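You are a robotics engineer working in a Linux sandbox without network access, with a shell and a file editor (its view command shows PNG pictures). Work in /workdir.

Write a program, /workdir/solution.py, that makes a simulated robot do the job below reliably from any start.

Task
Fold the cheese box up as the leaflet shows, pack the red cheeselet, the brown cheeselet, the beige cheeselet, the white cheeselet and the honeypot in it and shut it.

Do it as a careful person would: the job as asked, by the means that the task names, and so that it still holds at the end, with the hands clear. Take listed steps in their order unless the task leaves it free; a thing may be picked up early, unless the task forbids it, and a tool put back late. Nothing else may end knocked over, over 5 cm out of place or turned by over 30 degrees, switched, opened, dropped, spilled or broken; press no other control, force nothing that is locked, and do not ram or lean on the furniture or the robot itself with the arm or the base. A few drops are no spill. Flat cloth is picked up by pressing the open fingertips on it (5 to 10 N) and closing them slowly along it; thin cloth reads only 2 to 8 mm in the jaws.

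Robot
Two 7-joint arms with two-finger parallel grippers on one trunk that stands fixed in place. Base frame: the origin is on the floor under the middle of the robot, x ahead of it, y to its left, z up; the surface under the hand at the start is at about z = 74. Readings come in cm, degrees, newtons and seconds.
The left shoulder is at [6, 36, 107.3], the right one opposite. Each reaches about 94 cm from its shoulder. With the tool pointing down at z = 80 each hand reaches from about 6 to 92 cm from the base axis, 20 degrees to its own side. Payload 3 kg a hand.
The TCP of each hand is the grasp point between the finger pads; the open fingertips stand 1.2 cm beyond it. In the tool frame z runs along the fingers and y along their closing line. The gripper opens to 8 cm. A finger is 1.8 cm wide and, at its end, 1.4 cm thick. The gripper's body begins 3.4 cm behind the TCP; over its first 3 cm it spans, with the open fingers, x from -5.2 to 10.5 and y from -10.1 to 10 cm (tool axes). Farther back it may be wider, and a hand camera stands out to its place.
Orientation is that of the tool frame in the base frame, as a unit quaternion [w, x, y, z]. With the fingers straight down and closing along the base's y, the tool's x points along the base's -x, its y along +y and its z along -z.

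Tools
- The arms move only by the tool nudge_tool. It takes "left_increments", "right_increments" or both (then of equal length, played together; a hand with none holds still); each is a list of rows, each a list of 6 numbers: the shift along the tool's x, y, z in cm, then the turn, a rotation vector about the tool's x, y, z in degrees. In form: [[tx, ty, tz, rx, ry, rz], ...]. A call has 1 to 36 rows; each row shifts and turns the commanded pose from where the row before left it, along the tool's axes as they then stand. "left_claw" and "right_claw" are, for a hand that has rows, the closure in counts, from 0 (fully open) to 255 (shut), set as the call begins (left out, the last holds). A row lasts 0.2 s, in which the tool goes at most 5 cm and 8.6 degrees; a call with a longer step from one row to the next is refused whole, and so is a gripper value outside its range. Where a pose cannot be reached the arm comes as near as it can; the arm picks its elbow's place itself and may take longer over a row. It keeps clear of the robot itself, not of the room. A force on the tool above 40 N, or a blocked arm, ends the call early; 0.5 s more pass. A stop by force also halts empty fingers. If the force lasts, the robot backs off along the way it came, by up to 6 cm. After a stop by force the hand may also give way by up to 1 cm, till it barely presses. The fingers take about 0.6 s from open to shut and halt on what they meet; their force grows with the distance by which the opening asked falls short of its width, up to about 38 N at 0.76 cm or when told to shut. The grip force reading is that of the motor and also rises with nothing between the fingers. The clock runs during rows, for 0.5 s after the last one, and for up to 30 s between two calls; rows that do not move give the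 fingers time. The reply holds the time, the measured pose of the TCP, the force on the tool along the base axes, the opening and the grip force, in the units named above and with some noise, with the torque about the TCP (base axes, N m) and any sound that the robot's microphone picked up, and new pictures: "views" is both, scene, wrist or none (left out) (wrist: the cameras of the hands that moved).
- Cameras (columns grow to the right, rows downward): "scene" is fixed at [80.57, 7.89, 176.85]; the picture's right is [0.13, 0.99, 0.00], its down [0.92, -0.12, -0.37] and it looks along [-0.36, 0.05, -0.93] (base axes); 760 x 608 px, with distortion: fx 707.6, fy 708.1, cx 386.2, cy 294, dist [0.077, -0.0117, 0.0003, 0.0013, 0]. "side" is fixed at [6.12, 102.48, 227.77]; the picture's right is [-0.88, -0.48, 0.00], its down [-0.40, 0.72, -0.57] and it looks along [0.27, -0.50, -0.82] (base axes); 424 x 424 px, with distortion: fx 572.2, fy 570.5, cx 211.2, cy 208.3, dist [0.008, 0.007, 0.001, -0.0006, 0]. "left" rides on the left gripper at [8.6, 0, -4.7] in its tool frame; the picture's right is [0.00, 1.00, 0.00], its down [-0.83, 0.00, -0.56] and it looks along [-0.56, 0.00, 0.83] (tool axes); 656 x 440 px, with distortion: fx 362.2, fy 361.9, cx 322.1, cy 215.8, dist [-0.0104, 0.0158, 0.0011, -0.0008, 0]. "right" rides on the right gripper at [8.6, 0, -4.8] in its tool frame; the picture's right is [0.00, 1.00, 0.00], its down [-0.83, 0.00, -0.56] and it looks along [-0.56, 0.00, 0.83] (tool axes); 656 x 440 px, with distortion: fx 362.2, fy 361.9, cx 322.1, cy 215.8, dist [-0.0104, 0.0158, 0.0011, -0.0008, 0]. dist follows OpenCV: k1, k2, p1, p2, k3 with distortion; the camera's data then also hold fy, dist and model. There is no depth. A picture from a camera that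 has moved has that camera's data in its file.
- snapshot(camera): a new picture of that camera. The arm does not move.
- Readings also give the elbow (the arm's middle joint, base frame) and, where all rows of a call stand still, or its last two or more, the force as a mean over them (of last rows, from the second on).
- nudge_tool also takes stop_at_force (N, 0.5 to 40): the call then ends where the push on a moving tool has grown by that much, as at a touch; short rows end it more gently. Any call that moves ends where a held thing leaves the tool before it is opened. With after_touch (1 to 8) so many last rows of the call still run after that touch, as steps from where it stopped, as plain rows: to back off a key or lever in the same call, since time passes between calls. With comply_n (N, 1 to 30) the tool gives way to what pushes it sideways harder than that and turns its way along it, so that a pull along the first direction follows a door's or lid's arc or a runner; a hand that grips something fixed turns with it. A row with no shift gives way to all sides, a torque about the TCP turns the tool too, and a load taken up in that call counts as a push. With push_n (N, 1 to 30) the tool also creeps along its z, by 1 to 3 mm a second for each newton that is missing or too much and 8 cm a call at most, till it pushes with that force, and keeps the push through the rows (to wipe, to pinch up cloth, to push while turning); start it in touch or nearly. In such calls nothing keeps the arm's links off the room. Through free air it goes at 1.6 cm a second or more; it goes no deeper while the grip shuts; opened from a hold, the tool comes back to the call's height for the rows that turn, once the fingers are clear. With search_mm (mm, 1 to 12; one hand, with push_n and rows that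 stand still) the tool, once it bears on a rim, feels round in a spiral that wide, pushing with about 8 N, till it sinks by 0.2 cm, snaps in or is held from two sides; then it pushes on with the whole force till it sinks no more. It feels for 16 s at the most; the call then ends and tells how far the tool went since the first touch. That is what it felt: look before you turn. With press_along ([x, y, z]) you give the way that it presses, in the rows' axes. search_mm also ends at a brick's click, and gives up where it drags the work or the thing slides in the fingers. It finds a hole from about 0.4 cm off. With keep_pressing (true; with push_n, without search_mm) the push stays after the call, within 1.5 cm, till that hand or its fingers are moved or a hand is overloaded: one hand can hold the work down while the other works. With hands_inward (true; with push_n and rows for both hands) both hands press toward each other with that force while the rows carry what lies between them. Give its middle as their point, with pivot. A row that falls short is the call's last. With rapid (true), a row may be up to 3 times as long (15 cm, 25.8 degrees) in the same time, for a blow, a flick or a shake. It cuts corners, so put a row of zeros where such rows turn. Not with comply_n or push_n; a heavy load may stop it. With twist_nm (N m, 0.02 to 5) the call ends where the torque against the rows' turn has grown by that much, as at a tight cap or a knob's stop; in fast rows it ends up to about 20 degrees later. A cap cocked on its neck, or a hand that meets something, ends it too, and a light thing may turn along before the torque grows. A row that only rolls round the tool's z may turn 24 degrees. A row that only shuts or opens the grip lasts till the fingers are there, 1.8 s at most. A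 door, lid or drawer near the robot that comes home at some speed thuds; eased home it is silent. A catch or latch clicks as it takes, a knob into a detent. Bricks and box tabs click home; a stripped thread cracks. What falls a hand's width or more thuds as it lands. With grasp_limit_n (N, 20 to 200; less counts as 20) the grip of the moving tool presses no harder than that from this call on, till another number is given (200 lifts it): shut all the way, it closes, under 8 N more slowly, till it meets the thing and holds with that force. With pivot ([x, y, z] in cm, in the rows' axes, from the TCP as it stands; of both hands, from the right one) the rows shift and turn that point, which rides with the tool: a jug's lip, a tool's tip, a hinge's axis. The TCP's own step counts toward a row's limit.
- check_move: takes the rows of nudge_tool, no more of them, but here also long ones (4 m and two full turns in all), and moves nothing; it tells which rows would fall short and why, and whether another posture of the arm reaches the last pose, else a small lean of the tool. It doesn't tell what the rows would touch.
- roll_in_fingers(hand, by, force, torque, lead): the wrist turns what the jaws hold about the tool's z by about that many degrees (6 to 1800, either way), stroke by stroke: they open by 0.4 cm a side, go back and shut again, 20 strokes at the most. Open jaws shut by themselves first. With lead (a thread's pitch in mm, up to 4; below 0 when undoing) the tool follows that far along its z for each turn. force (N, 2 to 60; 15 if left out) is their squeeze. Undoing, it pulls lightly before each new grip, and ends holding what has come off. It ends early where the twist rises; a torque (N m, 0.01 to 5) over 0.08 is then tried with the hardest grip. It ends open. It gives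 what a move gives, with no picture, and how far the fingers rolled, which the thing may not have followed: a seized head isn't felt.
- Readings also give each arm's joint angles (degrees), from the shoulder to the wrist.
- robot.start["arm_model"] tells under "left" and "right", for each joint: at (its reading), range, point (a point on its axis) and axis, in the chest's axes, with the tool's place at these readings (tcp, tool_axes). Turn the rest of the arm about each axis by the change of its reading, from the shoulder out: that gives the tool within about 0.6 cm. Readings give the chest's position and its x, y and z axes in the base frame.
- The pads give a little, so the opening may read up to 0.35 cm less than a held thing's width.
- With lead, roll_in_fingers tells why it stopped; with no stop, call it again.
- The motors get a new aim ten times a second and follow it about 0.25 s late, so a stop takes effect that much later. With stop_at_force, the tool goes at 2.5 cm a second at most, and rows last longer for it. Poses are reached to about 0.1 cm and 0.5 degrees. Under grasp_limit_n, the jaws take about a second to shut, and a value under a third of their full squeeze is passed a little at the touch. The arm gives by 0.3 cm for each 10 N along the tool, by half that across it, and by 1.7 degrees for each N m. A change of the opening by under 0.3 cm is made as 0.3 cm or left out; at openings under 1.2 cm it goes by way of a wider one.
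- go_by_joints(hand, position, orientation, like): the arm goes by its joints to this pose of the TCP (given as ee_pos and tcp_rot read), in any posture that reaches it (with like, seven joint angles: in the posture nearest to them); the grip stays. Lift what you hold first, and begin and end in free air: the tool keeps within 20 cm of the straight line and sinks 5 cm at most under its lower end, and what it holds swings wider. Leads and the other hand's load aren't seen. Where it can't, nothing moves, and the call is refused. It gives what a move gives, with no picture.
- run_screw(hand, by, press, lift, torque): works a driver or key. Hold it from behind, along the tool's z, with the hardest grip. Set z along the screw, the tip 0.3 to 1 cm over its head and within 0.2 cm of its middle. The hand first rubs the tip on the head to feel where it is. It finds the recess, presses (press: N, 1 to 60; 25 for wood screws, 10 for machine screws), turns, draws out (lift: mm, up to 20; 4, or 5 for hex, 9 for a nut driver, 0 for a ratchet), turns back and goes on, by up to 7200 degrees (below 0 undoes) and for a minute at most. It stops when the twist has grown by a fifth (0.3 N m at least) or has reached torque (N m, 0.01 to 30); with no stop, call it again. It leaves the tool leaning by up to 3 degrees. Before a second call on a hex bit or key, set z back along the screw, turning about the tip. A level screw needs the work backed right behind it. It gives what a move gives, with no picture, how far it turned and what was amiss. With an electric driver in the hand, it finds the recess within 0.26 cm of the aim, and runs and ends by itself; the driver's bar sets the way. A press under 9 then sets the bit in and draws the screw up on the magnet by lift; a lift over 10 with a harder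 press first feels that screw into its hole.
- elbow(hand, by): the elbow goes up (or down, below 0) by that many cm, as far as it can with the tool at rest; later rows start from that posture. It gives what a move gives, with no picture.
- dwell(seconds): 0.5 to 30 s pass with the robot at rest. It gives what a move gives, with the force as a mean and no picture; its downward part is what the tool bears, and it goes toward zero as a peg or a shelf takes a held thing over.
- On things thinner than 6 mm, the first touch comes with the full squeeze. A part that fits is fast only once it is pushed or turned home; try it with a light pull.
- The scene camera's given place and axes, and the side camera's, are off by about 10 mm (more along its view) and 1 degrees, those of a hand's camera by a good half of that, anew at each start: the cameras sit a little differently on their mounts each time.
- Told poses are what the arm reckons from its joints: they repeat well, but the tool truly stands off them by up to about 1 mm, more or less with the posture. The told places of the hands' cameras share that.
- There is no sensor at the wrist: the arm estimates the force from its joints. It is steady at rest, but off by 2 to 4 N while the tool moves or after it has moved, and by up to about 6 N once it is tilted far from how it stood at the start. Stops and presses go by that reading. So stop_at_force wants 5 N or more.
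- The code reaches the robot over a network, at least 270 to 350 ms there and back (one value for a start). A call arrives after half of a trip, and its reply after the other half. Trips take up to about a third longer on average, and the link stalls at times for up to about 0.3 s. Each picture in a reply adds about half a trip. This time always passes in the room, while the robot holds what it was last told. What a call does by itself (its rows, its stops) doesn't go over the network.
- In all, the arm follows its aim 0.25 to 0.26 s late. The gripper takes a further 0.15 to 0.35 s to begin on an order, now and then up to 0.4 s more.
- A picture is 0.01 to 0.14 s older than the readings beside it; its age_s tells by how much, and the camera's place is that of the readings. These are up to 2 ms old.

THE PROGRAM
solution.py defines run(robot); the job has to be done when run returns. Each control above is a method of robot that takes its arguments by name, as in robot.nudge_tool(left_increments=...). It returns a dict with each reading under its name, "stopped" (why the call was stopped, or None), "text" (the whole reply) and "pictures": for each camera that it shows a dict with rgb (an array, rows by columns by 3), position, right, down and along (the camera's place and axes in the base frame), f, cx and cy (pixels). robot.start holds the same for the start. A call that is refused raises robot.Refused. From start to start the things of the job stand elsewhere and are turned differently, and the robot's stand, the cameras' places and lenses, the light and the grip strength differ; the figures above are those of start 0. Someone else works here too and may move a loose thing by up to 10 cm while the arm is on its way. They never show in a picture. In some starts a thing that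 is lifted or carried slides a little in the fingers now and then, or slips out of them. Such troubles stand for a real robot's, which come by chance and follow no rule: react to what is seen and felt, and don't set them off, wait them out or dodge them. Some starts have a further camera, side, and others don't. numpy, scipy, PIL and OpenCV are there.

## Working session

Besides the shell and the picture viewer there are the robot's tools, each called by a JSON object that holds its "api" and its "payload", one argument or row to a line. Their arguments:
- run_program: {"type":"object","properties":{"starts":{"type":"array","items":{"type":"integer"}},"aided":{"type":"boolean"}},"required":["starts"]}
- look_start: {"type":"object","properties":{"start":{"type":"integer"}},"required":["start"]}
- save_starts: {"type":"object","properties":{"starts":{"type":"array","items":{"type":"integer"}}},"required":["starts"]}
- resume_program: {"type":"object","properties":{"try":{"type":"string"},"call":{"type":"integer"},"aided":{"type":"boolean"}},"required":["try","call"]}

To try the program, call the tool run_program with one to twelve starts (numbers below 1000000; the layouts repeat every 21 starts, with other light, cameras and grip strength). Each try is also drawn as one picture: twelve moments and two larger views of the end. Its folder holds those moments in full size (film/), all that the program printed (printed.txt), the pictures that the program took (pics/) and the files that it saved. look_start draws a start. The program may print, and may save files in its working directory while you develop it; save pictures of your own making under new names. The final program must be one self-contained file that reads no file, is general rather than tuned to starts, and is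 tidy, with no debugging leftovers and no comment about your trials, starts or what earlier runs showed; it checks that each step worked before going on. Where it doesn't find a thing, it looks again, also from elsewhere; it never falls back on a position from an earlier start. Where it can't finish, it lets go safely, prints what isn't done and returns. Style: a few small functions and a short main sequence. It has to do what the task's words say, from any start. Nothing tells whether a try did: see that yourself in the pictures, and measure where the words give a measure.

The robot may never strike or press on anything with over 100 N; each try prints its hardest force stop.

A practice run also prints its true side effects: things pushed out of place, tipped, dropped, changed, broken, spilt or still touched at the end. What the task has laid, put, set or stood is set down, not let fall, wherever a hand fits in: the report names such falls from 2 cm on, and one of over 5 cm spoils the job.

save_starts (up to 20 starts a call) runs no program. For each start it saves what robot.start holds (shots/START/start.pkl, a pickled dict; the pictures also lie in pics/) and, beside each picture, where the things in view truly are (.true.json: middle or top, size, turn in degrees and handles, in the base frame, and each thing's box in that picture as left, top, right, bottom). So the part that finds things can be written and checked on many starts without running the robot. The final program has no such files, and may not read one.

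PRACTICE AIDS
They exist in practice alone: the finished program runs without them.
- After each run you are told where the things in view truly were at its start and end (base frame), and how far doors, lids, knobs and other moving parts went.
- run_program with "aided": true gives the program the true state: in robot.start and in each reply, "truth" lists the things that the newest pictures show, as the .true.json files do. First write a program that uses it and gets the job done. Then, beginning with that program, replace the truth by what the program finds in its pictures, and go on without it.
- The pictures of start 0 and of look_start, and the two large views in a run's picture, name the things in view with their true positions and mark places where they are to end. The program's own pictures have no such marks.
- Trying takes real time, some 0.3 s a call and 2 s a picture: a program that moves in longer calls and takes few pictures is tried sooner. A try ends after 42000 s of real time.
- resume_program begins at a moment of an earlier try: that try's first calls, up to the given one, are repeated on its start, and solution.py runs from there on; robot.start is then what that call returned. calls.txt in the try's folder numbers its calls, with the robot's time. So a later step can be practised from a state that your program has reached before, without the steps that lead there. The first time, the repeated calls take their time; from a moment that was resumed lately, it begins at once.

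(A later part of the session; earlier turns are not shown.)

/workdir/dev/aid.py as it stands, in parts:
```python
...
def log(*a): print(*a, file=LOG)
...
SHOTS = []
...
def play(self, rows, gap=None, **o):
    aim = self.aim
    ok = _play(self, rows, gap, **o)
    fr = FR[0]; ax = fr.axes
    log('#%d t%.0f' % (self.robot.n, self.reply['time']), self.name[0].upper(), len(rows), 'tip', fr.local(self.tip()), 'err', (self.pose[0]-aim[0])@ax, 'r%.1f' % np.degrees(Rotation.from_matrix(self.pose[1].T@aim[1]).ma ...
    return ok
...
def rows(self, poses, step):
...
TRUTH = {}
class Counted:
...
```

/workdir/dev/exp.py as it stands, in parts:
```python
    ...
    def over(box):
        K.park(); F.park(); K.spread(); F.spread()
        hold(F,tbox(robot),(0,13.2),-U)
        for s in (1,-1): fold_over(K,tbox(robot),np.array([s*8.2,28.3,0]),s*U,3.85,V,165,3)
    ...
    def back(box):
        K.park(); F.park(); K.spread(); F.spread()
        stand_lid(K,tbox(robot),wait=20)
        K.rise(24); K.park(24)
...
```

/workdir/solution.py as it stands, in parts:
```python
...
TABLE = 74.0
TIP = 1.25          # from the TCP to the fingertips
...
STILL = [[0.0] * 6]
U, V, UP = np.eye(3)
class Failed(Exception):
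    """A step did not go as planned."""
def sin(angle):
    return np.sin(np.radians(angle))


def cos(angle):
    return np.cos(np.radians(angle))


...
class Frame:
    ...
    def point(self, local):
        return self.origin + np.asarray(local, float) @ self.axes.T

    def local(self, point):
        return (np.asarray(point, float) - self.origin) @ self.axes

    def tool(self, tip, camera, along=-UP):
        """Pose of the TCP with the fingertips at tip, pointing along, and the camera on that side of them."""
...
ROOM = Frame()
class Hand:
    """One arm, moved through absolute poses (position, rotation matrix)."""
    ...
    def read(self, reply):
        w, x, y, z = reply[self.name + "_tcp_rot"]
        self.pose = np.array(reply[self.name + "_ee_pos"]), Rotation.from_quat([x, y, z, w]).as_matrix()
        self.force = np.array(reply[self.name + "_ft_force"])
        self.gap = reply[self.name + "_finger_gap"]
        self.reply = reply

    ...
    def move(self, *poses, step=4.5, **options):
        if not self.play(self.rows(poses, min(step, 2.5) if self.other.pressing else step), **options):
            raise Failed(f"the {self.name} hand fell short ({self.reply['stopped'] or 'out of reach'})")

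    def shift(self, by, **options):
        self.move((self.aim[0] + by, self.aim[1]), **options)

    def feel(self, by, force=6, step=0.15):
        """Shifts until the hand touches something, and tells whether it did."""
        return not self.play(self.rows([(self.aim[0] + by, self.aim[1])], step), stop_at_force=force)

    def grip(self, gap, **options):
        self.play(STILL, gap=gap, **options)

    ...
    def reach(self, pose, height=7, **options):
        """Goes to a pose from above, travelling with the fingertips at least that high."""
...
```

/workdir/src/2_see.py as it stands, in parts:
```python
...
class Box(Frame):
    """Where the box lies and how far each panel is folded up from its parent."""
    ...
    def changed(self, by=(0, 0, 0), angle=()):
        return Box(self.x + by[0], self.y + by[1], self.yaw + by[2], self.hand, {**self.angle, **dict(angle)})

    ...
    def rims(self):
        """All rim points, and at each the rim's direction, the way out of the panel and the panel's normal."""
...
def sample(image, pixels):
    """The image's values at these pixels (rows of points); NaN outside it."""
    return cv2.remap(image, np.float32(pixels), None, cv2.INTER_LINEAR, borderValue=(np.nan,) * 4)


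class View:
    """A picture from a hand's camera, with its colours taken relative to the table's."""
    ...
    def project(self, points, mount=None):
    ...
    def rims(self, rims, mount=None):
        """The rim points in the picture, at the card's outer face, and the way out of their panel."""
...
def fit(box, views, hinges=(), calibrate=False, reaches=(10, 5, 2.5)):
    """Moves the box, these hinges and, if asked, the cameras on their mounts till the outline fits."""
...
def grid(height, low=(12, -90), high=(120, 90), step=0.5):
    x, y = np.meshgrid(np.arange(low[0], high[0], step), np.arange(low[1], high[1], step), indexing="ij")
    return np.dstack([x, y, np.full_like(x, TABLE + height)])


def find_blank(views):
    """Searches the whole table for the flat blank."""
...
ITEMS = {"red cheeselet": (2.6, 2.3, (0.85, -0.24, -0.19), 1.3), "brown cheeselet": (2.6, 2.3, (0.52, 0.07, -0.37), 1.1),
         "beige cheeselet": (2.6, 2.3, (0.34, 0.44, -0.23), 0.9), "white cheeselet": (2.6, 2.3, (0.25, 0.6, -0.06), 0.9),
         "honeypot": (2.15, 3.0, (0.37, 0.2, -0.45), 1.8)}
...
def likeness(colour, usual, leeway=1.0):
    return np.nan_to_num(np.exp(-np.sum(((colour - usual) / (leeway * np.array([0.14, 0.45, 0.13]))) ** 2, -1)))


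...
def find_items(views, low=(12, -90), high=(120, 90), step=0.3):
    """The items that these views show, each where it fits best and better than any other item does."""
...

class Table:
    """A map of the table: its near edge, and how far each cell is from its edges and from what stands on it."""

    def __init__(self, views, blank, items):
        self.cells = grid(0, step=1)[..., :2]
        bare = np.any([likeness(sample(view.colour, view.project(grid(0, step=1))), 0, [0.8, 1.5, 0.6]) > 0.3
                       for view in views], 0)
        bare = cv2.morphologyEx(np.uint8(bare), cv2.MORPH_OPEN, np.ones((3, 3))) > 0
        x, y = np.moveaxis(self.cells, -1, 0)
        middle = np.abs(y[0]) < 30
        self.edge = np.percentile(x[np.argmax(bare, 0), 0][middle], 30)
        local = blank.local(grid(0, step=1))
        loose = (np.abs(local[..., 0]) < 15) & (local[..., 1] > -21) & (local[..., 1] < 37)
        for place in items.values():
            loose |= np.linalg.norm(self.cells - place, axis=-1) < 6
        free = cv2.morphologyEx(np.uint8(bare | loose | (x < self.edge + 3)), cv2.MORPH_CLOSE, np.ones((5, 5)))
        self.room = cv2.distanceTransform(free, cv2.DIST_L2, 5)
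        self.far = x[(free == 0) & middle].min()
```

View /workdir/dev/v.png

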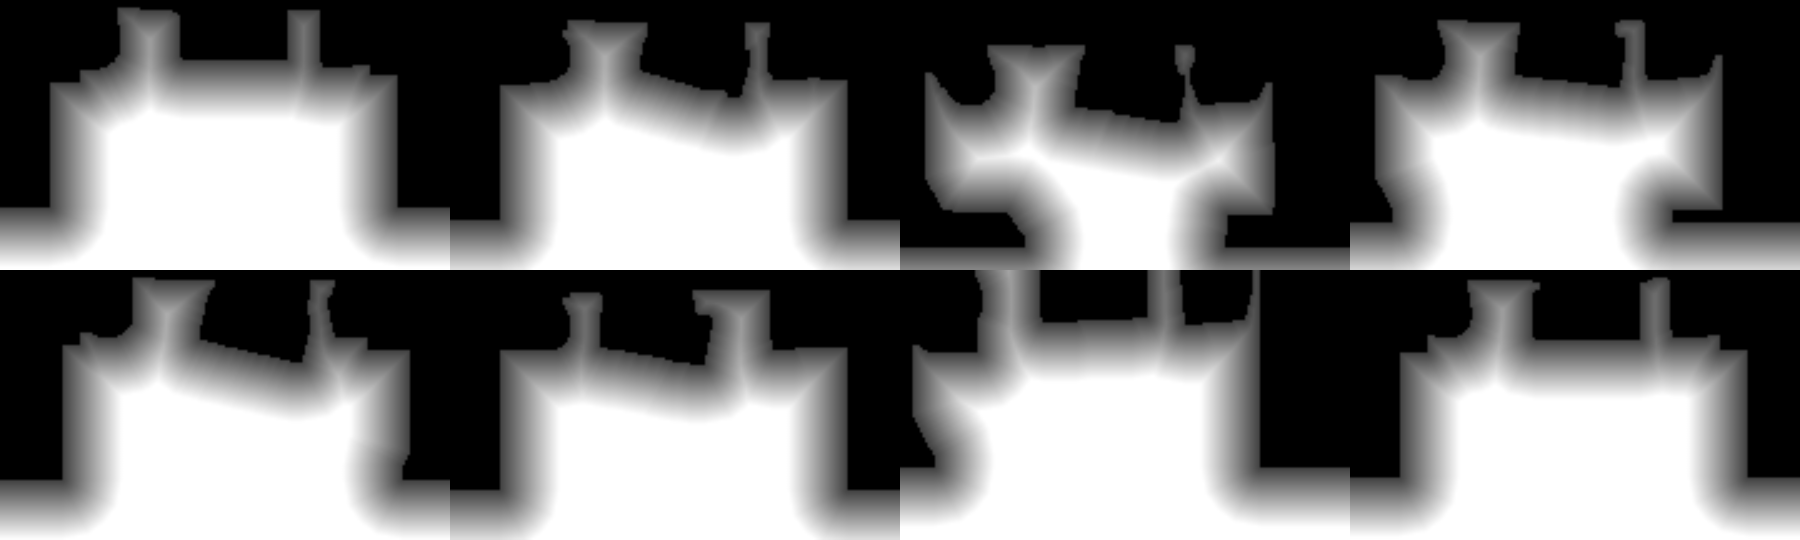

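```bash
cd /workdir && python3 - <<'E'
p='/workdir/src/2_see.py'; s=open(p).read()
i=s.index('class Table:')
s=s[:i]+'''class Table:
    """A map of the table: its near edge, its bare part, and how far each cell is from what stands at its back."""

    def __init__(self, views, blank, items):
        cells = grid(0, step=1)
        self.cells = cells[..., :2]
        bare = np.any([likeness(sample(view.colour, view.project(cells)), 0, [0.8, 1.5, 0.6]) > 0.3 for view in views], 0)
        bare = cv2.morphologyEx(np.uint8(bare), cv2.MORPH_OPEN, np.ones((3, 3))) > 0
        x, middle = cells[..., 0], np.abs(cells[0, :, 1]) < 30
        self.edge = np.percentile(x[np.argmax(bare, 0), 0][middle], 30)
        u, v, _ = np.moveaxis(blank.local(cells), -1, 0)
        bare |= (np.abs(u) < 15) & (v > -21) & (v < 37) & (x > self.edge)
        for place in items.values():
            bare |= np.linalg.norm(self.cells - place, axis=-1) < 6
        bare = cv2.morphologyEx(np.uint8(bare), cv2.MORPH_CLOSE, np.ones((5, 5)))
        self.far = x[(bare == 0) & middle & (x > self.edge + 25)].min(initial=x.max())
        self.margin = cv2.distanceTransform(bare, cv2.DIST_L2, 5)
        self.room = cv2.distanceTransform(bare | (x < self.far - 3), cv2.DIST_L2, 5)

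    def room_at(self, points):
        i, j = np.clip(np.round(points[:, :2] - self.cells[0, 0]), 0, np.array(self.room.shape) - 1).astype(int).T
        return self.room[i, j].min()


class Bench:
    """Both hands, and what their cameras last saw."""

    def __init__(self, robot):
        self.robot = robot
        self.hands = left, right = Hand(robot, "left"), Hand(robot, "right")
        left.other, right.other = right, left
        self.box = self.table = self.goal = None
        self.items = {}

    def view(self, hand):
        return View(hand, self.robot.snapshot(camera=hand.name)["pictures"][hand.name], hand.pose, hand.gap)

    def views_from(self, x, y, height):
        """Pictures of the table from high above."""
        views = []
        for hand in sorted(self.hands, key=lambda hand: hand.side * hand.pose[0][1]):
            hand.reach(ROOM.tool([x, y * hand.side, height], -U), 36, gap=8)
        for hand in self.hands:
            views.append(self.view(hand))
        self.go_home()
        return views

    def go_home(self):
        for hand in self.hands:
            hand.go_home()

    def survey(self):
        """Finds the flat blank and the items, and learns from the blank how the cameras sit."""
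        views = []
        for x, y, height in ((40, 30, 46), (52, 22, 42), (32, 42, 46)):
            views += self.views_from(x, y, height) + [self.view(hand) for hand in self.hands]
            self.box, good = fit(find_blank(views), views, calibrate=True, reaches=(14, 7, 3.5, 2.5))
            self.items = find_items(views)[0]
            if good > 0.7 and len(self.items) == len(ITEMS):
                self.table = Table(views, self.box, self.items)
                return
        raise Failed("the box and the five items were not all found")

    def look(self):
        views = [self.view(hand) for hand in self.hands]
        self.box, good = fit(find_blank(views), views)
        self.items.update(find_items(views)[0])
'''
open(p,'w').write(s)
E
cat > src/3_carry.py <<'E'


GRASP = 1.0         # height of the fingertips above an item's foot
MIDDLE = np.array([0, 7.9, 0])      # of the flat blank
BODY = np.array([(x, y, z) for x, y in ((-3, 10), (3, 10), (-3, -10), (3, -10), (3, 5), (3, -5), (10.5, 2), (10.5, -2), (-5, 0))
                 for z in (-3.4, -8)])


def heading(hand, angle):
    """Level direction for the camera: 0 is toward the robot, 90 outward, 180 ahead."""
    return -cos(angle) * U + sin(angle) * hand.side * V


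def item_pose(place, height, camera, lean):
    return ROOM.tool([*place, height], camera, sin(lean) * camera - cos(lean) * UP)


def nearest_hand(bench, place):
    return min(bench.hands, key=lambda hand: np.linalg.norm(place - hand.shoulder))


def approach(bench, hand, place, lean):
    """The camera's direction for a hand at this place, such that the gripper keeps off what stands about."""
    x, y = place - hand.shoulder
    ahead = 180 - np.degrees(np.arctan2(y * hand.side, x))
    angles = ahead + np.array([0, -12, 12, -24, 24]) if lean > 6 else [90, 60, 120, 30, 150, 0, 180]

    def room(angle):
        position, axes = item_pose(place, GRASP, heading(hand, angle), lean)
        return min(bench.table.room_at(position + BODY @ axes.T), 3.5)

    return heading(hand, max(angles, key=room))


def pick_up(bench, name, lean, hand):
    """Takes the item, after a look at it from just above; leaning raises the camera's side of the hand."""
    radius = ITEMS[name][0]
    place = bench.items[name]
    camera = approach(bench, hand, place, lean)
    hand.reach(item_pose(place, 12, camera, lean), 22, gap=8)
    seen = find_items([bench.view(hand)], place - 16, place + 16, 0.12)[0]
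    bench.items.update(seen)
    if name not in seen or np.linalg.norm(seen[name] - place) > 2:
        raise Failed(f"the {name} is no longer where it was")
    place = seen[name]
    hand.move(item_pose(place, 4.5, camera, lean))
    if hand.feel((GRASP - 4.5) * UP, force=8, step=0.5):
        raise Failed(f"the fingers did not get down beside the {name}")
    hand.grip(0, grasp_limit_n=20)
    if abs(hand.gap - 2 * radius) > 0.7:
        raise Failed(f"the fingers missed the {name}")
    return camera


def set_down(hand, name, pose):
    """Lowers the held item from above this pose till it stands, and lets go of it."""
    hand.move((pose[0] + 1.5 * UP, pose[1]), step=1, stop_at_force=10)
    hand.feel(-1.6 * UP)
    if abs(hand.gap - 2 * ITEMS[name][0]) > 0.7:
        raise Failed(f"the {name} slipped out")
    hand.grip(2 * ITEMS[name][0] + 0.7, grasp_limit_n=200)
    hand.shift(3 * UP, step=1)


def drag_path(bench):
    """Poses that take the flat blank to its place in front of the robot, clear of what stands behind it."""
    box, goal = bench.box, bench.goal
    first, last = box.point(MIDDLE), goal.point(MIDDLE)
    spin = (goal.yaw - box.yaw + 180) % 360 - 180
    path = [box]
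    for share in np.linspace(0, 1, int(max(np.linalg.norm(last - first) / 2, abs(spin) / 4)) + 2):
        turned = Box(0, 0, box.yaw + share * spin, box.hand)
        middle = first + share * (last - first)
        ahead = np.max(turned.rims()[0][:, 0]) - turned.point(MIDDLE)[0]
        if abs(spin) * (1 - share) > 3:
            middle[0] = min(middle[0], bench.table.far - 2.5 - ahead)
        path.append(turned.changed(np.r_[(middle - turned.point(MIDDLE))[:2], 0]))
    return path


def in_the_way(bench, places, margin=0):
    """Which of these places the blank or the fingers that fold it will pass over."""
    points = np.dstack([*places.T, np.zeros(len(places))])[0]
    u, v, _ = bench.goal.local(points).T
    found = (np.abs(u) < 21.5 + margin) & (v > -31 - margin) & (v < 43 + margin)
    for pose in drag_path(bench) if not any(bench.box.angle.values()) else ():
        u, v, _ = pose.local(points).T
        found |= np.hypot(np.maximum(np.abs(u) - 12, 0), np.maximum(np.abs(v - MIDDLE[1]) - 26, 0)) < 7 + margin
    return found


def set_aside(bench, name):
    """Moves the item to the nearest free spot that an upright hand reaches well."""
    table, place = bench.table, bench.items[name]
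    hand = nearest_hand(bench, place)
    lean = np.interp(np.linalg.norm(place - hand.shoulder), [76, 80.5, 83.5, 86, 88.4], [0, 10, 20, 28, 38])
    spots = table.cells[(table.margin > 6) & (table.room > 12)]
    distance = np.linalg.norm(spots - hand.shoulder, axis=1)
    spots = spots[(distance > 38 + 0.8 * lean) & (distance < 74) & ~in_the_way(bench, spots, 2)]
    for other in bench.items.keys() - {name}:
        spots = spots[np.linalg.norm(spots - bench.items[other], axis=1) > 9.5]
    if not len(spots):
        raise Failed(f"there is no free spot for the {name}")
    spot = spots[np.argmin(np.linalg.norm(spots - place, axis=1))]
    pick_up(bench, name, lean, hand)
    pose = item_pose(spot, GRASP, approach(bench, hand, spot, lean), lean)
    hand.shift(4 * UP, step=1.5)
    hand.move((pose[0] + 4 * UP, pose[1]), step=2.5)
    set_down(hand, name, pose)
    bench.items[name] = spot


def choose_place(bench):
    """The blank is folded lying across the robot, with its lid to the side that takes less turning."""
    side = 1 if cos(bench.box.yaw) > 0 else -1
    x = max(min(52, bench.table.far - 24), bench.table.edge + 17)
    bench.goal = Box(x, -4 * side, 90 - 90 * side, side)
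    bench.box = Box(bench.box.x, bench.box.y, bench.box.yaw, side)


def drag(bench, spot=MIDDLE, force=8, across=True):
    """Presses the open fingertips on the blank and slides it a stretch of its way."""
    path = drag_path(bench)
    box = path[0]
    path = [pose for pose in path if abs(pose.yaw - box.yaw) < 36
            and np.linalg.norm(pose.point(MIDDLE) - box.point(MIDDLE)) < 16] + path[1:2] * 0
    hand = nearest_hand(bench, (box.point(spot) + path[-1].point(spot))[:2] / 2)
    halfway = path[len(path) // 2]
    camera = max((V, -V) if across else (U, -U), key=lambda way: halfway.axes @ way @ heading(hand, 60))
    hand.reach(box.tool(spot + 1.2 * UP, camera), gap=8)
    if not hand.feel(-1.5 * UP):
        raise Failed("the blank is not where it was seen")
    hand.play(STILL * 3, push_n=force)
    height = hand.aim[0][2] - TIP - TABLE
    hand.play(hand.rows([pose.tool(spot + height * UP, camera) for pose in path], 1), push_n=force)
    hand.pressing = True
    return path[-1]
E
cat >> dev/aid.py <<'E'
_view = Bench.view
def view(self, hand):
    v = _view(self, hand); SHOTS[-1].update(tool=hand.pose, gap=hand.gap, mount=hand.mount.copy()); pickle.dump(SHOTS, open('shots.pkl', 'wb')); return v
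Bench.view = view
def errors(bench):
    b, t = bench.box, TRUTH.get('cheese box')
    if t: log('RES box', np.array([b.x, b.y, b.yaw]), 'err', np.array([b.x-t['centre'][0], b.y-t['centre'][1], (b.yaw-t['yaw']+180) % 360-180]), ' '.join('%s%s' % (n[:3], (p-TRUTH[n]['centre'][:2]).round(1)) for n, p in bench.items.items() if n in TRUTH))
E
cat > dev/x_drag.py <<'E'
def run(robot):
    robot = Counted(robot); robot.tag = 'survey'
    bench = Bench(robot)
    bench.survey(); errors(bench); choose_place(bench)
    log('RES goal', bench.goal.x, bench.goal.yaw, 'edge', bench.table.edge, 'far', bench.table.far)
    robot.tag = 'item'
    for name in ITEMS:
        p = bench.items[name]
        if in_the_way(bench, p[None])[0] or np.linalg.norm(p - nearest_hand(bench, p).shoulder) > 76:
            log('RES aside', name, p)
            try: set_aside(bench, name); log('RES to', bench.items[name])
            except Failed as e: log('RES FAILED', e)
            bench.go_home()
    robot.tag = 'drag'
    side = bench.box.hand
    for o in (dict(), dict(spot=np.array([0, 11.6, 0])), dict(force=4), dict(spot=np.array([0, 11.6, 0]), force=4), dict(force=14)):
        b0 = bench.box; want = drag(bench, **o); bench.go_home(); bench.look(); errors(bench)
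        b = bench.box = Box(bench.box.x, bench.box.y, bench.box.yaw, side)
        log('RES drag', o, 'want', (want.point(MIDDLE)-b0.point(MIDDLE))[:2], '%.1f' % (want.yaw-b0.yaw), 'got', (b.point(MIDDLE)-b0.point(MIDDLE))[:2], '%.1f' % ((b.yaw-b0.yaw+180) % 360-180))
E
cat src/[123]*.py dev/aid.py dev/x_drag.py > solution.py && python3 -m py_compile solution.py
```

```text
(no output)
```

{"api": "run_program", "payload": {
  "starts": [2,1],
  "aided": true
}}

```text
start 2: the program ran to its end; ended at 193 s after 104 calls; force stops 0; side effects: none; picture: runs/068_start2/film.png
truly, at the start (base frame, cm): cheese box middle [61.6, -8.0, 74.1], turned 98.0 degrees; red cheeselet middle [62.2, 25.7, 75.2], turned 13.0 degrees; cheese box inside top [61.5, -8.0, 74.3], turned 98.0 degrees; brown cheeselet middle [73.4, 35.8, 75.2], turned 173.0 degrees; beige cheeselet middle [64.0, 42.8, 75.2], turned 20.0 degrees; white cheeselet middle [62.5, -36.9, 75.2], turned 119.0 degrees; honeypot middle [80.7, -35.4, 75.5], turned 146.0 degrees; cheese box left back ear middle [51.6, -20.5, 74.1], turned to 0.0 degrees (shut 90.0, open 0.0); cheese box left side middle [63.1, -19.0, 74.1], turned to 0.0 degrees (shut 90.0, open 0.0); cheese box left lid wing middle [40.1, -21.0, 74.1], turned to 0.0 degrees (shut 90.0, open 0.0); cheese box back wall middle [50.1, -9.5, 74.1], turned to -0.0 degrees (shut 90.0, open 0.0); cheese box lid middle [39.1, -11.0, 74.1], turned to -0.0 degrees (shut 90.0, open 0.0); cheese box left front ear middle [74.8, -17.4, 74.1], turned to -0.0 degrees (shut 90.0, open 0.0); cheese box right back ear middle [48.7, 1.5, 74.1], turned to 0.0 degrees (shut 90.0, open 0.0); cheese box front wall middle [73.2, -6.4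, 74.1], turned to -0.0 degrees (shut 90.0, open 0.0); cheese box lid flap middle [28.6, -12.4, 74.1], turned to -0.0 degrees (shut 90.0, open 0.0)
truly, at the end (base frame, cm): cheese box middle [59.4, -2.9, 74.2], turned 121.0 degrees; red cheeselet middle [54.9, 36.8, 75.2], turned 13.0 degrees; cheese box inside top [59.2, -3.0, 74.3], turned 121.0 degrees; brown cheeselet middle [73.4, 35.8, 75.2], turned 173.0 degrees; beige cheeselet middle [64.0, 42.8, 75.2], turned 20.0 degrees; white cheeselet middle [62.0, -40.5, 75.2], turned 119.0 degrees; honeypot middle [80.7, -35.4, 75.5], turned 146.0 degrees; cheese box left lid wing middle [44.8, -23.4, 74.2], turned to 0.0 degrees (shut 90.0, open 0.0); cheese box left back ear middle [55.2, -18.4, 74.2], turned to 0.1 degrees (shut 90.0, open 0.0); cheese box lid middle [39.9, -14.6, 74.1], turned to 0.0 degrees (shut 90.0, open 0.0); cheese box right front ear middle [63.7, 12.7, 74.2], turned to 0.0 degrees (shut 90.0, open 0.0); cheese box back wall middle [49.4, -8.9, 74.1], turned to -0.0 degrees (shut 90.0, open 0.0); cheese box left side middle [65.1, -12.4, 74.2], turned to 0.0 degrees (shut 90.0, open 0.0); cheese box lid flap middle [30.8, -20.1, 74.1], turned to -0.0 degrees (shut 90.0, open 0.0); cheese box right side middle [53.6, 6.6, 74.2], turned to 0.0 degrees (shut 90.0, open 0.0); cheese box right lid wing middle [34.4, -6.1, 74.2], turned to 0.0 degrees (shut 90.0, open 0.0)
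truly, parts that move: cheese box left back ear turns from 90 (shut) to 0 (open) degrees: 0 at the start, 0 to 0.1 on the way, 0.1 at the end; cheese box left side turns from 90 (shut) to 0 (open) degrees: 0 at the start, 0 to 0 on the way, 0 at the end; cheese box left lid wing turns from 90 (shut) to 0 (open) degrees: 0 at the start, 0 to 0 on the way, 0 at the end; cheese box back wall turns from 90 (shut) to 0 (open) degrees: -0 at the start, -0 to -0 on the way, -0 at the end; cheese box lid turns from 90 (shut) to 0 (open) degrees: -0 at the start, -0 to -0 on the way, 0 at the end; cheese box left front ear turns from 90 (shut) to 0 (open) degrees: -0 at the start, -0 to -0 on the way, 0 at the end; cheese box right back ear turns from 90 (shut) to 0 (open) degrees: 0 at the start, 0 to 0 on the way, 0 at the end; cheese box front wall turns from 90 (shut) to 0 (open) degrees: -0 at the start, -0 to -0 on the way, 0 at the end

start 1: the program ran to its end; ended at 245 s after 126 calls; force stops 0; side effects: none; picture: runs/068_start1/film.png
truly, at the start (base frame, cm): cheese box middle [73.4, 0.7, 74.1], turned 169.0 degrees; red cheeselet middle [57.3, 19.3, 75.2], turned -98.0 degrees; cheese box inside top [73.4, 0.5, 74.3], turned 169.0 degrees; brown cheeselet middle [94.0, 27.3, 75.2], turned 25.0 degrees; beige cheeselet middle [68.1, 36.6, 75.2], turned -119.0 degrees; white cheeselet middle [47.9, -11.2, 75.2], turned -56.0 degrees; honeypot middle [49.9, -37.5, 75.5], turned 26.0 degrees; cheese box right lid wing middle [59.0, -20.0, 74.1], turned to 0.0 degrees (shut 90.0, open 0.0); cheese box lid flap middle [67.0, -32.1, 74.1], turned to 0.0 degrees (shut 90.0, open 0.0); cheese box lid middle [69.0, -21.6, 74.1], turned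 to 0.0 degrees (shut 90.0, open 0.0); cheese box right back ear middle [60.3, -8.5, 74.1], turned to 0.0 degrees (shut 90.0, open 0.0); cheese box back wall middle [71.2, -10.7, 74.1], turned to -0.0 degrees (shut 90.0, open 0.0); cheese box left lid wing middle [78.9, -23.9, 74.1], turned to 0.0 degrees (shut 90.0, open 0.0); cheese box left back ear middle [82.1, -12.8, 74.1], turned to 0.0 degrees (shut 90.0, open 0.0); cheese box right side middle [62.5, 2.8, 74.1], turned to 0.0 degrees (shut 90.0, open 0.0)
truly, at the end (base frame, cm): cheese box middle [54.3, 3.8, 74.2], turned 175.0 degrees; red cheeselet middle [57.0, 36.7, 75.2], turned -98.0 degrees; cheese box inside top [54.3, 3.7, 74.3], turned 175.0 degrees; brown cheeselet middle [78.8, 27.8, 75.2], turned 24.0 degrees; beige cheeselet middle [68.1, 36.6, 75.2], turned -119.0 degrees; white cheeselet middle [39.5, -11.5, 75.2], turned -45.0 degrees; honeypot middle [49.9, -41.0, 75.5], turned 26.0 degrees; cheese box lid flap middle [51.7, -29.4, 74.2], turned to 0.0 degrees (shut 90.0, open 0.0); cheese box inner wall middle [55.7, 20.9, 74.2], turned to 0.0 degrees (shut 90.0, open 0.0); cheese box lid middle [52.5, -18.8, 74.1], turned to 0.0 degrees (shut 90.0, open 0.0); cheese box wall top middle [55.5, 18.2, 74.2], turned to 0.0 degrees (shut 90.0, open 0.0); cheese box left lid wing middle [62.6, -19.9, 74.2], turned to 0.0 degrees (shut 90.0, open 0.0); cheese box right lid wing middle [42.4, -18.3, 74.2], turned to 0.0 degrees (shut 90.0, open 0.0); cheese box front wall middle [55.3, 15.4, 74.2], turned to 0.0 degrees (shut 90.0, open 0.0); cheese box right front ear middle [44.2, 16.4, 74.2], turned to 0.0 degrees (shut 90.0, open 0.0); cheese box left front ear middle [66.3, 14.7, 74.2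], turned to 0.0 degrees (shut 90.0, open 0.0)
truly, parts that move: cheese box right lid wing turns from 90 (shut) to 0 (open) degrees: 0 at the start, 0 to 0 on the way, 0 at the end; cheese box lid flap turns from 90 (shut) to 0 (open) degrees: 0 at the start, 0 to 0 on the way, 0 at the end; cheese box lid turns from 90 (shut) to 0 (open) degrees: 0 at the start, 0 to 0 on the way, 0 at the end; cheese box right back ear turns from 90 (shut) to 0 (open) degrees: 0 at the start, 0 to 0 on the way, -0 at the end; cheese box back wall turns from 90 (shut) to 0 (open) degrees: -0 at the start, -0 to -0 on the way, -0 at the end; cheese box left lid wing turns from 90 (shut) to 0 (open) degrees: 0 at the start, 0 to 0 on the way, 0 at the end; cheese box left back ear turns from 90 (shut) to 0 (open) degrees: 0 at the start, 0 to 0 on the way, 0 at the end; cheese box right side turns from 90 (shut) to 0 (open) degrees: 0 at the start, 0 to 0 on the way, 0 at the end
```

```bash
cd /workdir && grep RES runs/068_start2/log.txt runs/068_start1/log.txt | cut -d: -f2- | cut -c1-200; grep -A14 "aside brown" runs/068_start1/log.txt | cut -c1-175; grep -B9 -m1 "RES box.*" runs/068_start2/log.txt >/dev/null; awk '/RES to/{n=NR} {a[NR]=$0} END{for(i=n;i<n+12;i++)print a[i]}' runs/068_start2/log.txt | cut -c1-175
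```

```text
RES box [61.67 -8.06 97.66] err [ 0.07 -0.06 -0.34] red[-0.1  0.1] bro[-0.2 -0.1] bei[-0.4 -0.2] whi[-0.1 -0. ] hon[ 0. -0.]
RES goal 52 180 edge 34.0 far 92
RES aside red cheeselet [62.1 25.8]
RES to [55 37]
RES aside white cheeselet [ 62.4 -36.9]
RES to [ 62 -41]
RES box [ 61.08  -6.43 103.97] err [ 0.08 -0.03 -0.03] red[ 0.  -0.2] bro[-0.2 -0.1] bei[-28.3 -43.1] whi[39.7 33.6] hon[ 0. -0.]
RES drag {} want [-0.79  2.23] 35.3 got [-0.42  0.77] 6.3
RES box [ 60.48  -5.6  109.54] err [-0.02 -0.1   0.54] red[ 0.  -0.2] bro[-0.2 -0.1] bei[-28.3 -43.1] whi[39.7 33.6] hon[ 0. -0.]
RES drag {'spot': array([ 0. , 11.6,  0. ])} want [-0.64  2.  ] 34.2 got [-0.38  0.09] 5.6
RES box [ 60.22  -4.91 111.81] err [ 0.02 -0.11 -0.19] red[ 0.  -0.2] bro[-0.2 -0.1] bei[-28.9 -57.8] whi[39.7 33.6] hon[ 0. -0.]
RES drag {'force': 4} want [-0.52  2.17] 35.2 got [-0.16  0.4 ] 2.3
RES box [ 59.87  -4.46 114.17] err [-0.03 -0.06  0.17] red[ 0.  -0.2] bro[-0.2 -0.1] bei[-28.9 -58.1] whi[39.7 33.6] hon[ 0. -0.]
RES drag {'spot': array([ 0. , 11.6,  0. ]), 'force': 4} want [-0.44  1.97] 34.1 got [-0.22  0.15] 2.4
RES box [ 59.35  -2.97 121.12] err [-0.05 -0.07  0.12] red[ 0.  -0.2] bro[-0.2 -0.1] bei[-28.9 -58.1] whi[39.7 33.6] hon[ 0. -0.]
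RES drag {'force': 14} want [-0.35  2.01] 34.9 got [-0.07  0.65] 7.0
RES box [ 73.36   0.67 168.64] err [-0.04 -0.03 -0.36] red[0.  0.2] bro[-0.1 -0. ] bei[ 0. -0.] whi[-0.2 -0.2] hon[-0.1 -0. ]
RES goal 52 180 edge 34.0 far 95
RES aside red cheeselet [57.3 19.5]
RES to [57 37]
RES aside brown cheeselet [93.9 27.3]
RES to [79 28]
RES aside white cheeselet [99.14 11.3 ]
RES FAILED the left hand fell short (out of reach)
RES aside honeypot [ 49.8 -37.5]
RES to [ 50 -41]
RES box [ 65.     2.29 170.98] err [-0.1  -0.01 -0.02] red[0.  0.2] bro[0.1 0.1] bei[ 0. -0.] whi[ 0.1 -0.5] hon[0.1 0. ]
RES drag {} want [-14.41   2.31] 8.3 got [-8.05  1.56] 2.3
RES box [ 58.96   3.06 171.57] err [-0.04  0.06 -0.43] red[0.  0.2] bro[0.1 0.1] bei[ 0. -0.] whi[ 0.1 -0.4] hon[0.1 0. ]
RES drag {'spot': array([ 0. , 11.6,  0. ])} want [-11.76   1.61] 9.0 got [-5.96  0.75] 0.6
RES box [ 57.13   3.45 173.26] err [-0.07  0.05  0.26] red[0.  0.2] bro[0.1 0.1] bei[ 0. -0.] whi[ 0.3 -0.3] hon[0.1 0. ]
RES drag {'force': 4} want [-5.8   0.86] 8.4 got [-1.6   0.37] 1.7
RES box [ 55.65   3.64 173.83] err [-0.05  0.04 -0.17] red[0.  0.2] bro[0.1 0.1] bei[ 0. -0.] whi[ 0.1 -0.3] hon[0.1 0. ]
RES drag {'spot': array([ 0. , 11.6,  0. ]), 'force': 4} want [-4.2   0.49] 6.7 got [-1.4   0.18] 0.6
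RES box [ 54.31   3.85 175.38] err [0.01 0.05 0.38] red[0.  0.2] bro[0.1 0.1] bei[ 0. -0.] whi[ 0.1 -0.5] hon[0.1 0. ]
RES drag {'force': 14} want [-2.8   0.31] 6.2 got [-1.13  0.19] 1.5
RES aside brown cheeselet [93.9 27.3]
#29 t62 L 16 tip [93.77 27.1  11.92] err [-0.12 -0.2  -0.08] r0.6 F [ 0.8 -3.2  2.4] g8.00/0 q [ -25   82   61   56  -85   37 -149] oF [0.9 0.2 1.9]  
#31 t64 L 2 tip [93.98 27.07  4.45] err [-0.12 -0.19 -0.05] r0.5 F [ 0.1 -2.5  2. ] g8.00/0 q [ -19   90   58   46  -84   32 -152] oF [1.  0.3 1.8]  
#32 t66 L 8 tip [94.01 27.04  0.88] err [-0.08 -0.22 -0.12] r0.5 F [ 0.1 -0.5  1.1] g8.00/0 q [ -14   94   52   37  -76   29 -157] oF [0.7 0.6 1.7]  
#33 t68 L 1 tip [94.02 27.04  0.89] err [-0.07 -0.22 -0.11] r0.5 F [-0.2 -0.6  1.2] g5.04/18 q [ -14   94   52   37  -76   29 -157] oF [0.7 0.6 1.8]  
#34 t70 L 3 tip [94.02 27.    4.84] err [-0.08 -0.26 -0.16] r0.5 F [ 2.  -3.4  2.7] g5.02/18 q [ -18   87   51   47  -77   30 -152] oF [0.6 0.7 1.7]  
#35 t72 L 7 tip [78.95 27.88  4.86] err [-0.05 -0.11 -0.14] r0.4 F [-0.7 -3.4  2. ] g5.02/18 q [ -32   59   39   94 -105   17 -107] oF [1.1 0.1 0.5]  
#36 t74 L 3 tip [78.91 27.81  2.45] err [-0.09 -0.18 -0.05] r0.3 F [ 1.3 -2.6  4.6] g5.02/18 q [ -31   62   38   92 -108   17 -104] oF [1.1 0.1 0.5]  
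#37 t78 L 11 tip [78.9  27.78  0.83] err [-0.1  -0.21 -0.07] r0.4 F [ 0.6 -4.   5. ] g5.02/17 q [ -30   64   37   90 -110   16 -103] oF [1.1 0.1 0.5]  
#38 t79 L 1 tip [78.92 27.78  0.77] err [-0.08 -0.21 -0.13] r0.3 F [ 0.5 -2.9  2.7] g5.92/0 q [ -30   64   37   90 -110   16 -103] oF [1.1 0.1 0.4]  
#39 t81 L 4 tip [78.94 27.81  3.75] err [-0.06 -0.18 -0.15] r0.3 F [ 0.1 -3.3  2.3] g5.92/0 q [ -32   61   38   93 -106   17 -106] oF [0.9 0.6 0.3]  
RES to [79 28]
#40 t83 L 5 tip [78.97 27.85 24.11] err [-0.02 -0.14 -0.15] r0.4 F [ 2.3 -4.4  2.2] g5.92/0 q [ -45   41   56  105  -74   24 -132] oF [ 1.3  0.3 -0.1]  
#41 t87 L 14 tip [52.03 32.96 29.91] err [ 0.04 -0.04 -0.09] r0.4 F [-0.1 -0.5  1.5] g8.00/0 q [-113   26  121  135  -25   62  -67] oF [1.6 0.3 0.6]  
#43 t90 R 2 tip [ 52.   -32.98  29.99] err [ 0.01  0.02 -0.01] r0.3 F [ 1.7 -0.7  1.2] g8.00/0 q [-98  43 112 133 -42  72 -54] oF [-1.3 -1.2  0.8]  
RES to [ 62 -41]
#40 t78 L 2 tip [51.93 33.04 30.02] err [-0.07  0.04  0.02] r0.2 F [ 0.1  0.2 -0.6] g7.99/0 q [-98  44 112 134 -43  72 -53] oF [-1.3 -0.1  0.2]  
#42 t81 R 5 tip [ 62.01 -40.95  23.89] err [ 0.01  0.04 -0.11] r0.4 F [-1.3 -0.6  0.8] g5.94/0 q [-80  40  84 118 -45  65 -65] oF [-0.3  0.7  0.2]  
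#43 t83 R 5 tip [ 52.01 -33.02  29.95] err [ 0.01 -0.03 -0.05] r0.4 F [-1.2 -1.9  0.9] g7.99/0 q [-101   40  113  134  -39   69  -56] oF [-0.1  0.  -0.2]  
#45 t88 R 12 tip [53.84 -9.19  1.17] err [ 0.01 -0.07 -0.03] r0.6 F [-1.1 -1.5  1.2] g7.99/0 q [-12  42  38 122 -49  34  55] oF [-0.3  0.4  0.5]  
#46 t90 R 11 tip [53.88 -9.19  0.31] err [ 0.04 -0.07  0.61] r0.5 F [-1.2 -1.1  1.3] g7.99/0 q [-11  43  37 121 -50  33  55] oF [-0.2  0.5  0.4] STOP stopped in row 8 (right h
#47 t92 R 3 tip [53.92 -9.17  0.27] err [ 0.04  0.01 -0.04] r0.4 F [-2.8 -2.6  7.7] g7.97/0 q [-11  43  37 121 -50  32  55] oF [-0.1  0.4  0.4]  
#48 t94 R 11 tip [53.1  -6.97  0.27] err [ 0.05 -0.09 -0.04] r0.5 F [-0.5 -3.1  9. ] g7.98/0 q [-13  46  41 120 -55  35  25] oF [-0.1  0.4  0.4]  
#49 t96 L 2 tip [52.01 33.01 30.  ] err [0.01 0.01 0.  ] r0.2 F [-0.1  0.3  0.4] g7.99/0 q [-98  44 111 133 -43  72 -53] oF [-0.3 -3.2  9.1]  
#51 t98 R 2 tip [53.07 -6.94  1.47] err [-0.03  0.03 -0.3 ] r0.3 F [-0.6 -0.7  0.3] g7.99/0 q [-14  44  42 120 -53  36  24] oF [0.3 0.5 0.4]  
#52 t100 R 6 tip [53.03 -7.07 23.96] err [-0.04 -0.13 -0.04] r0.0 F [-0.6 -1.4  0.4] g7.99/0 q [-40  21  75 122 -25  55   6] oF [0.8 0.4 0.5]  
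#53 t102 R 7 tip [ 52.01 -33.05  29.94] err [ 0.01 -0.06 -0.06] r0.3 F [-2.  -1.3 -0.2] g7.99/0 q [-98  44 112 134 -43  72 -54] oF [-0.2  0.7  0.3]  
```

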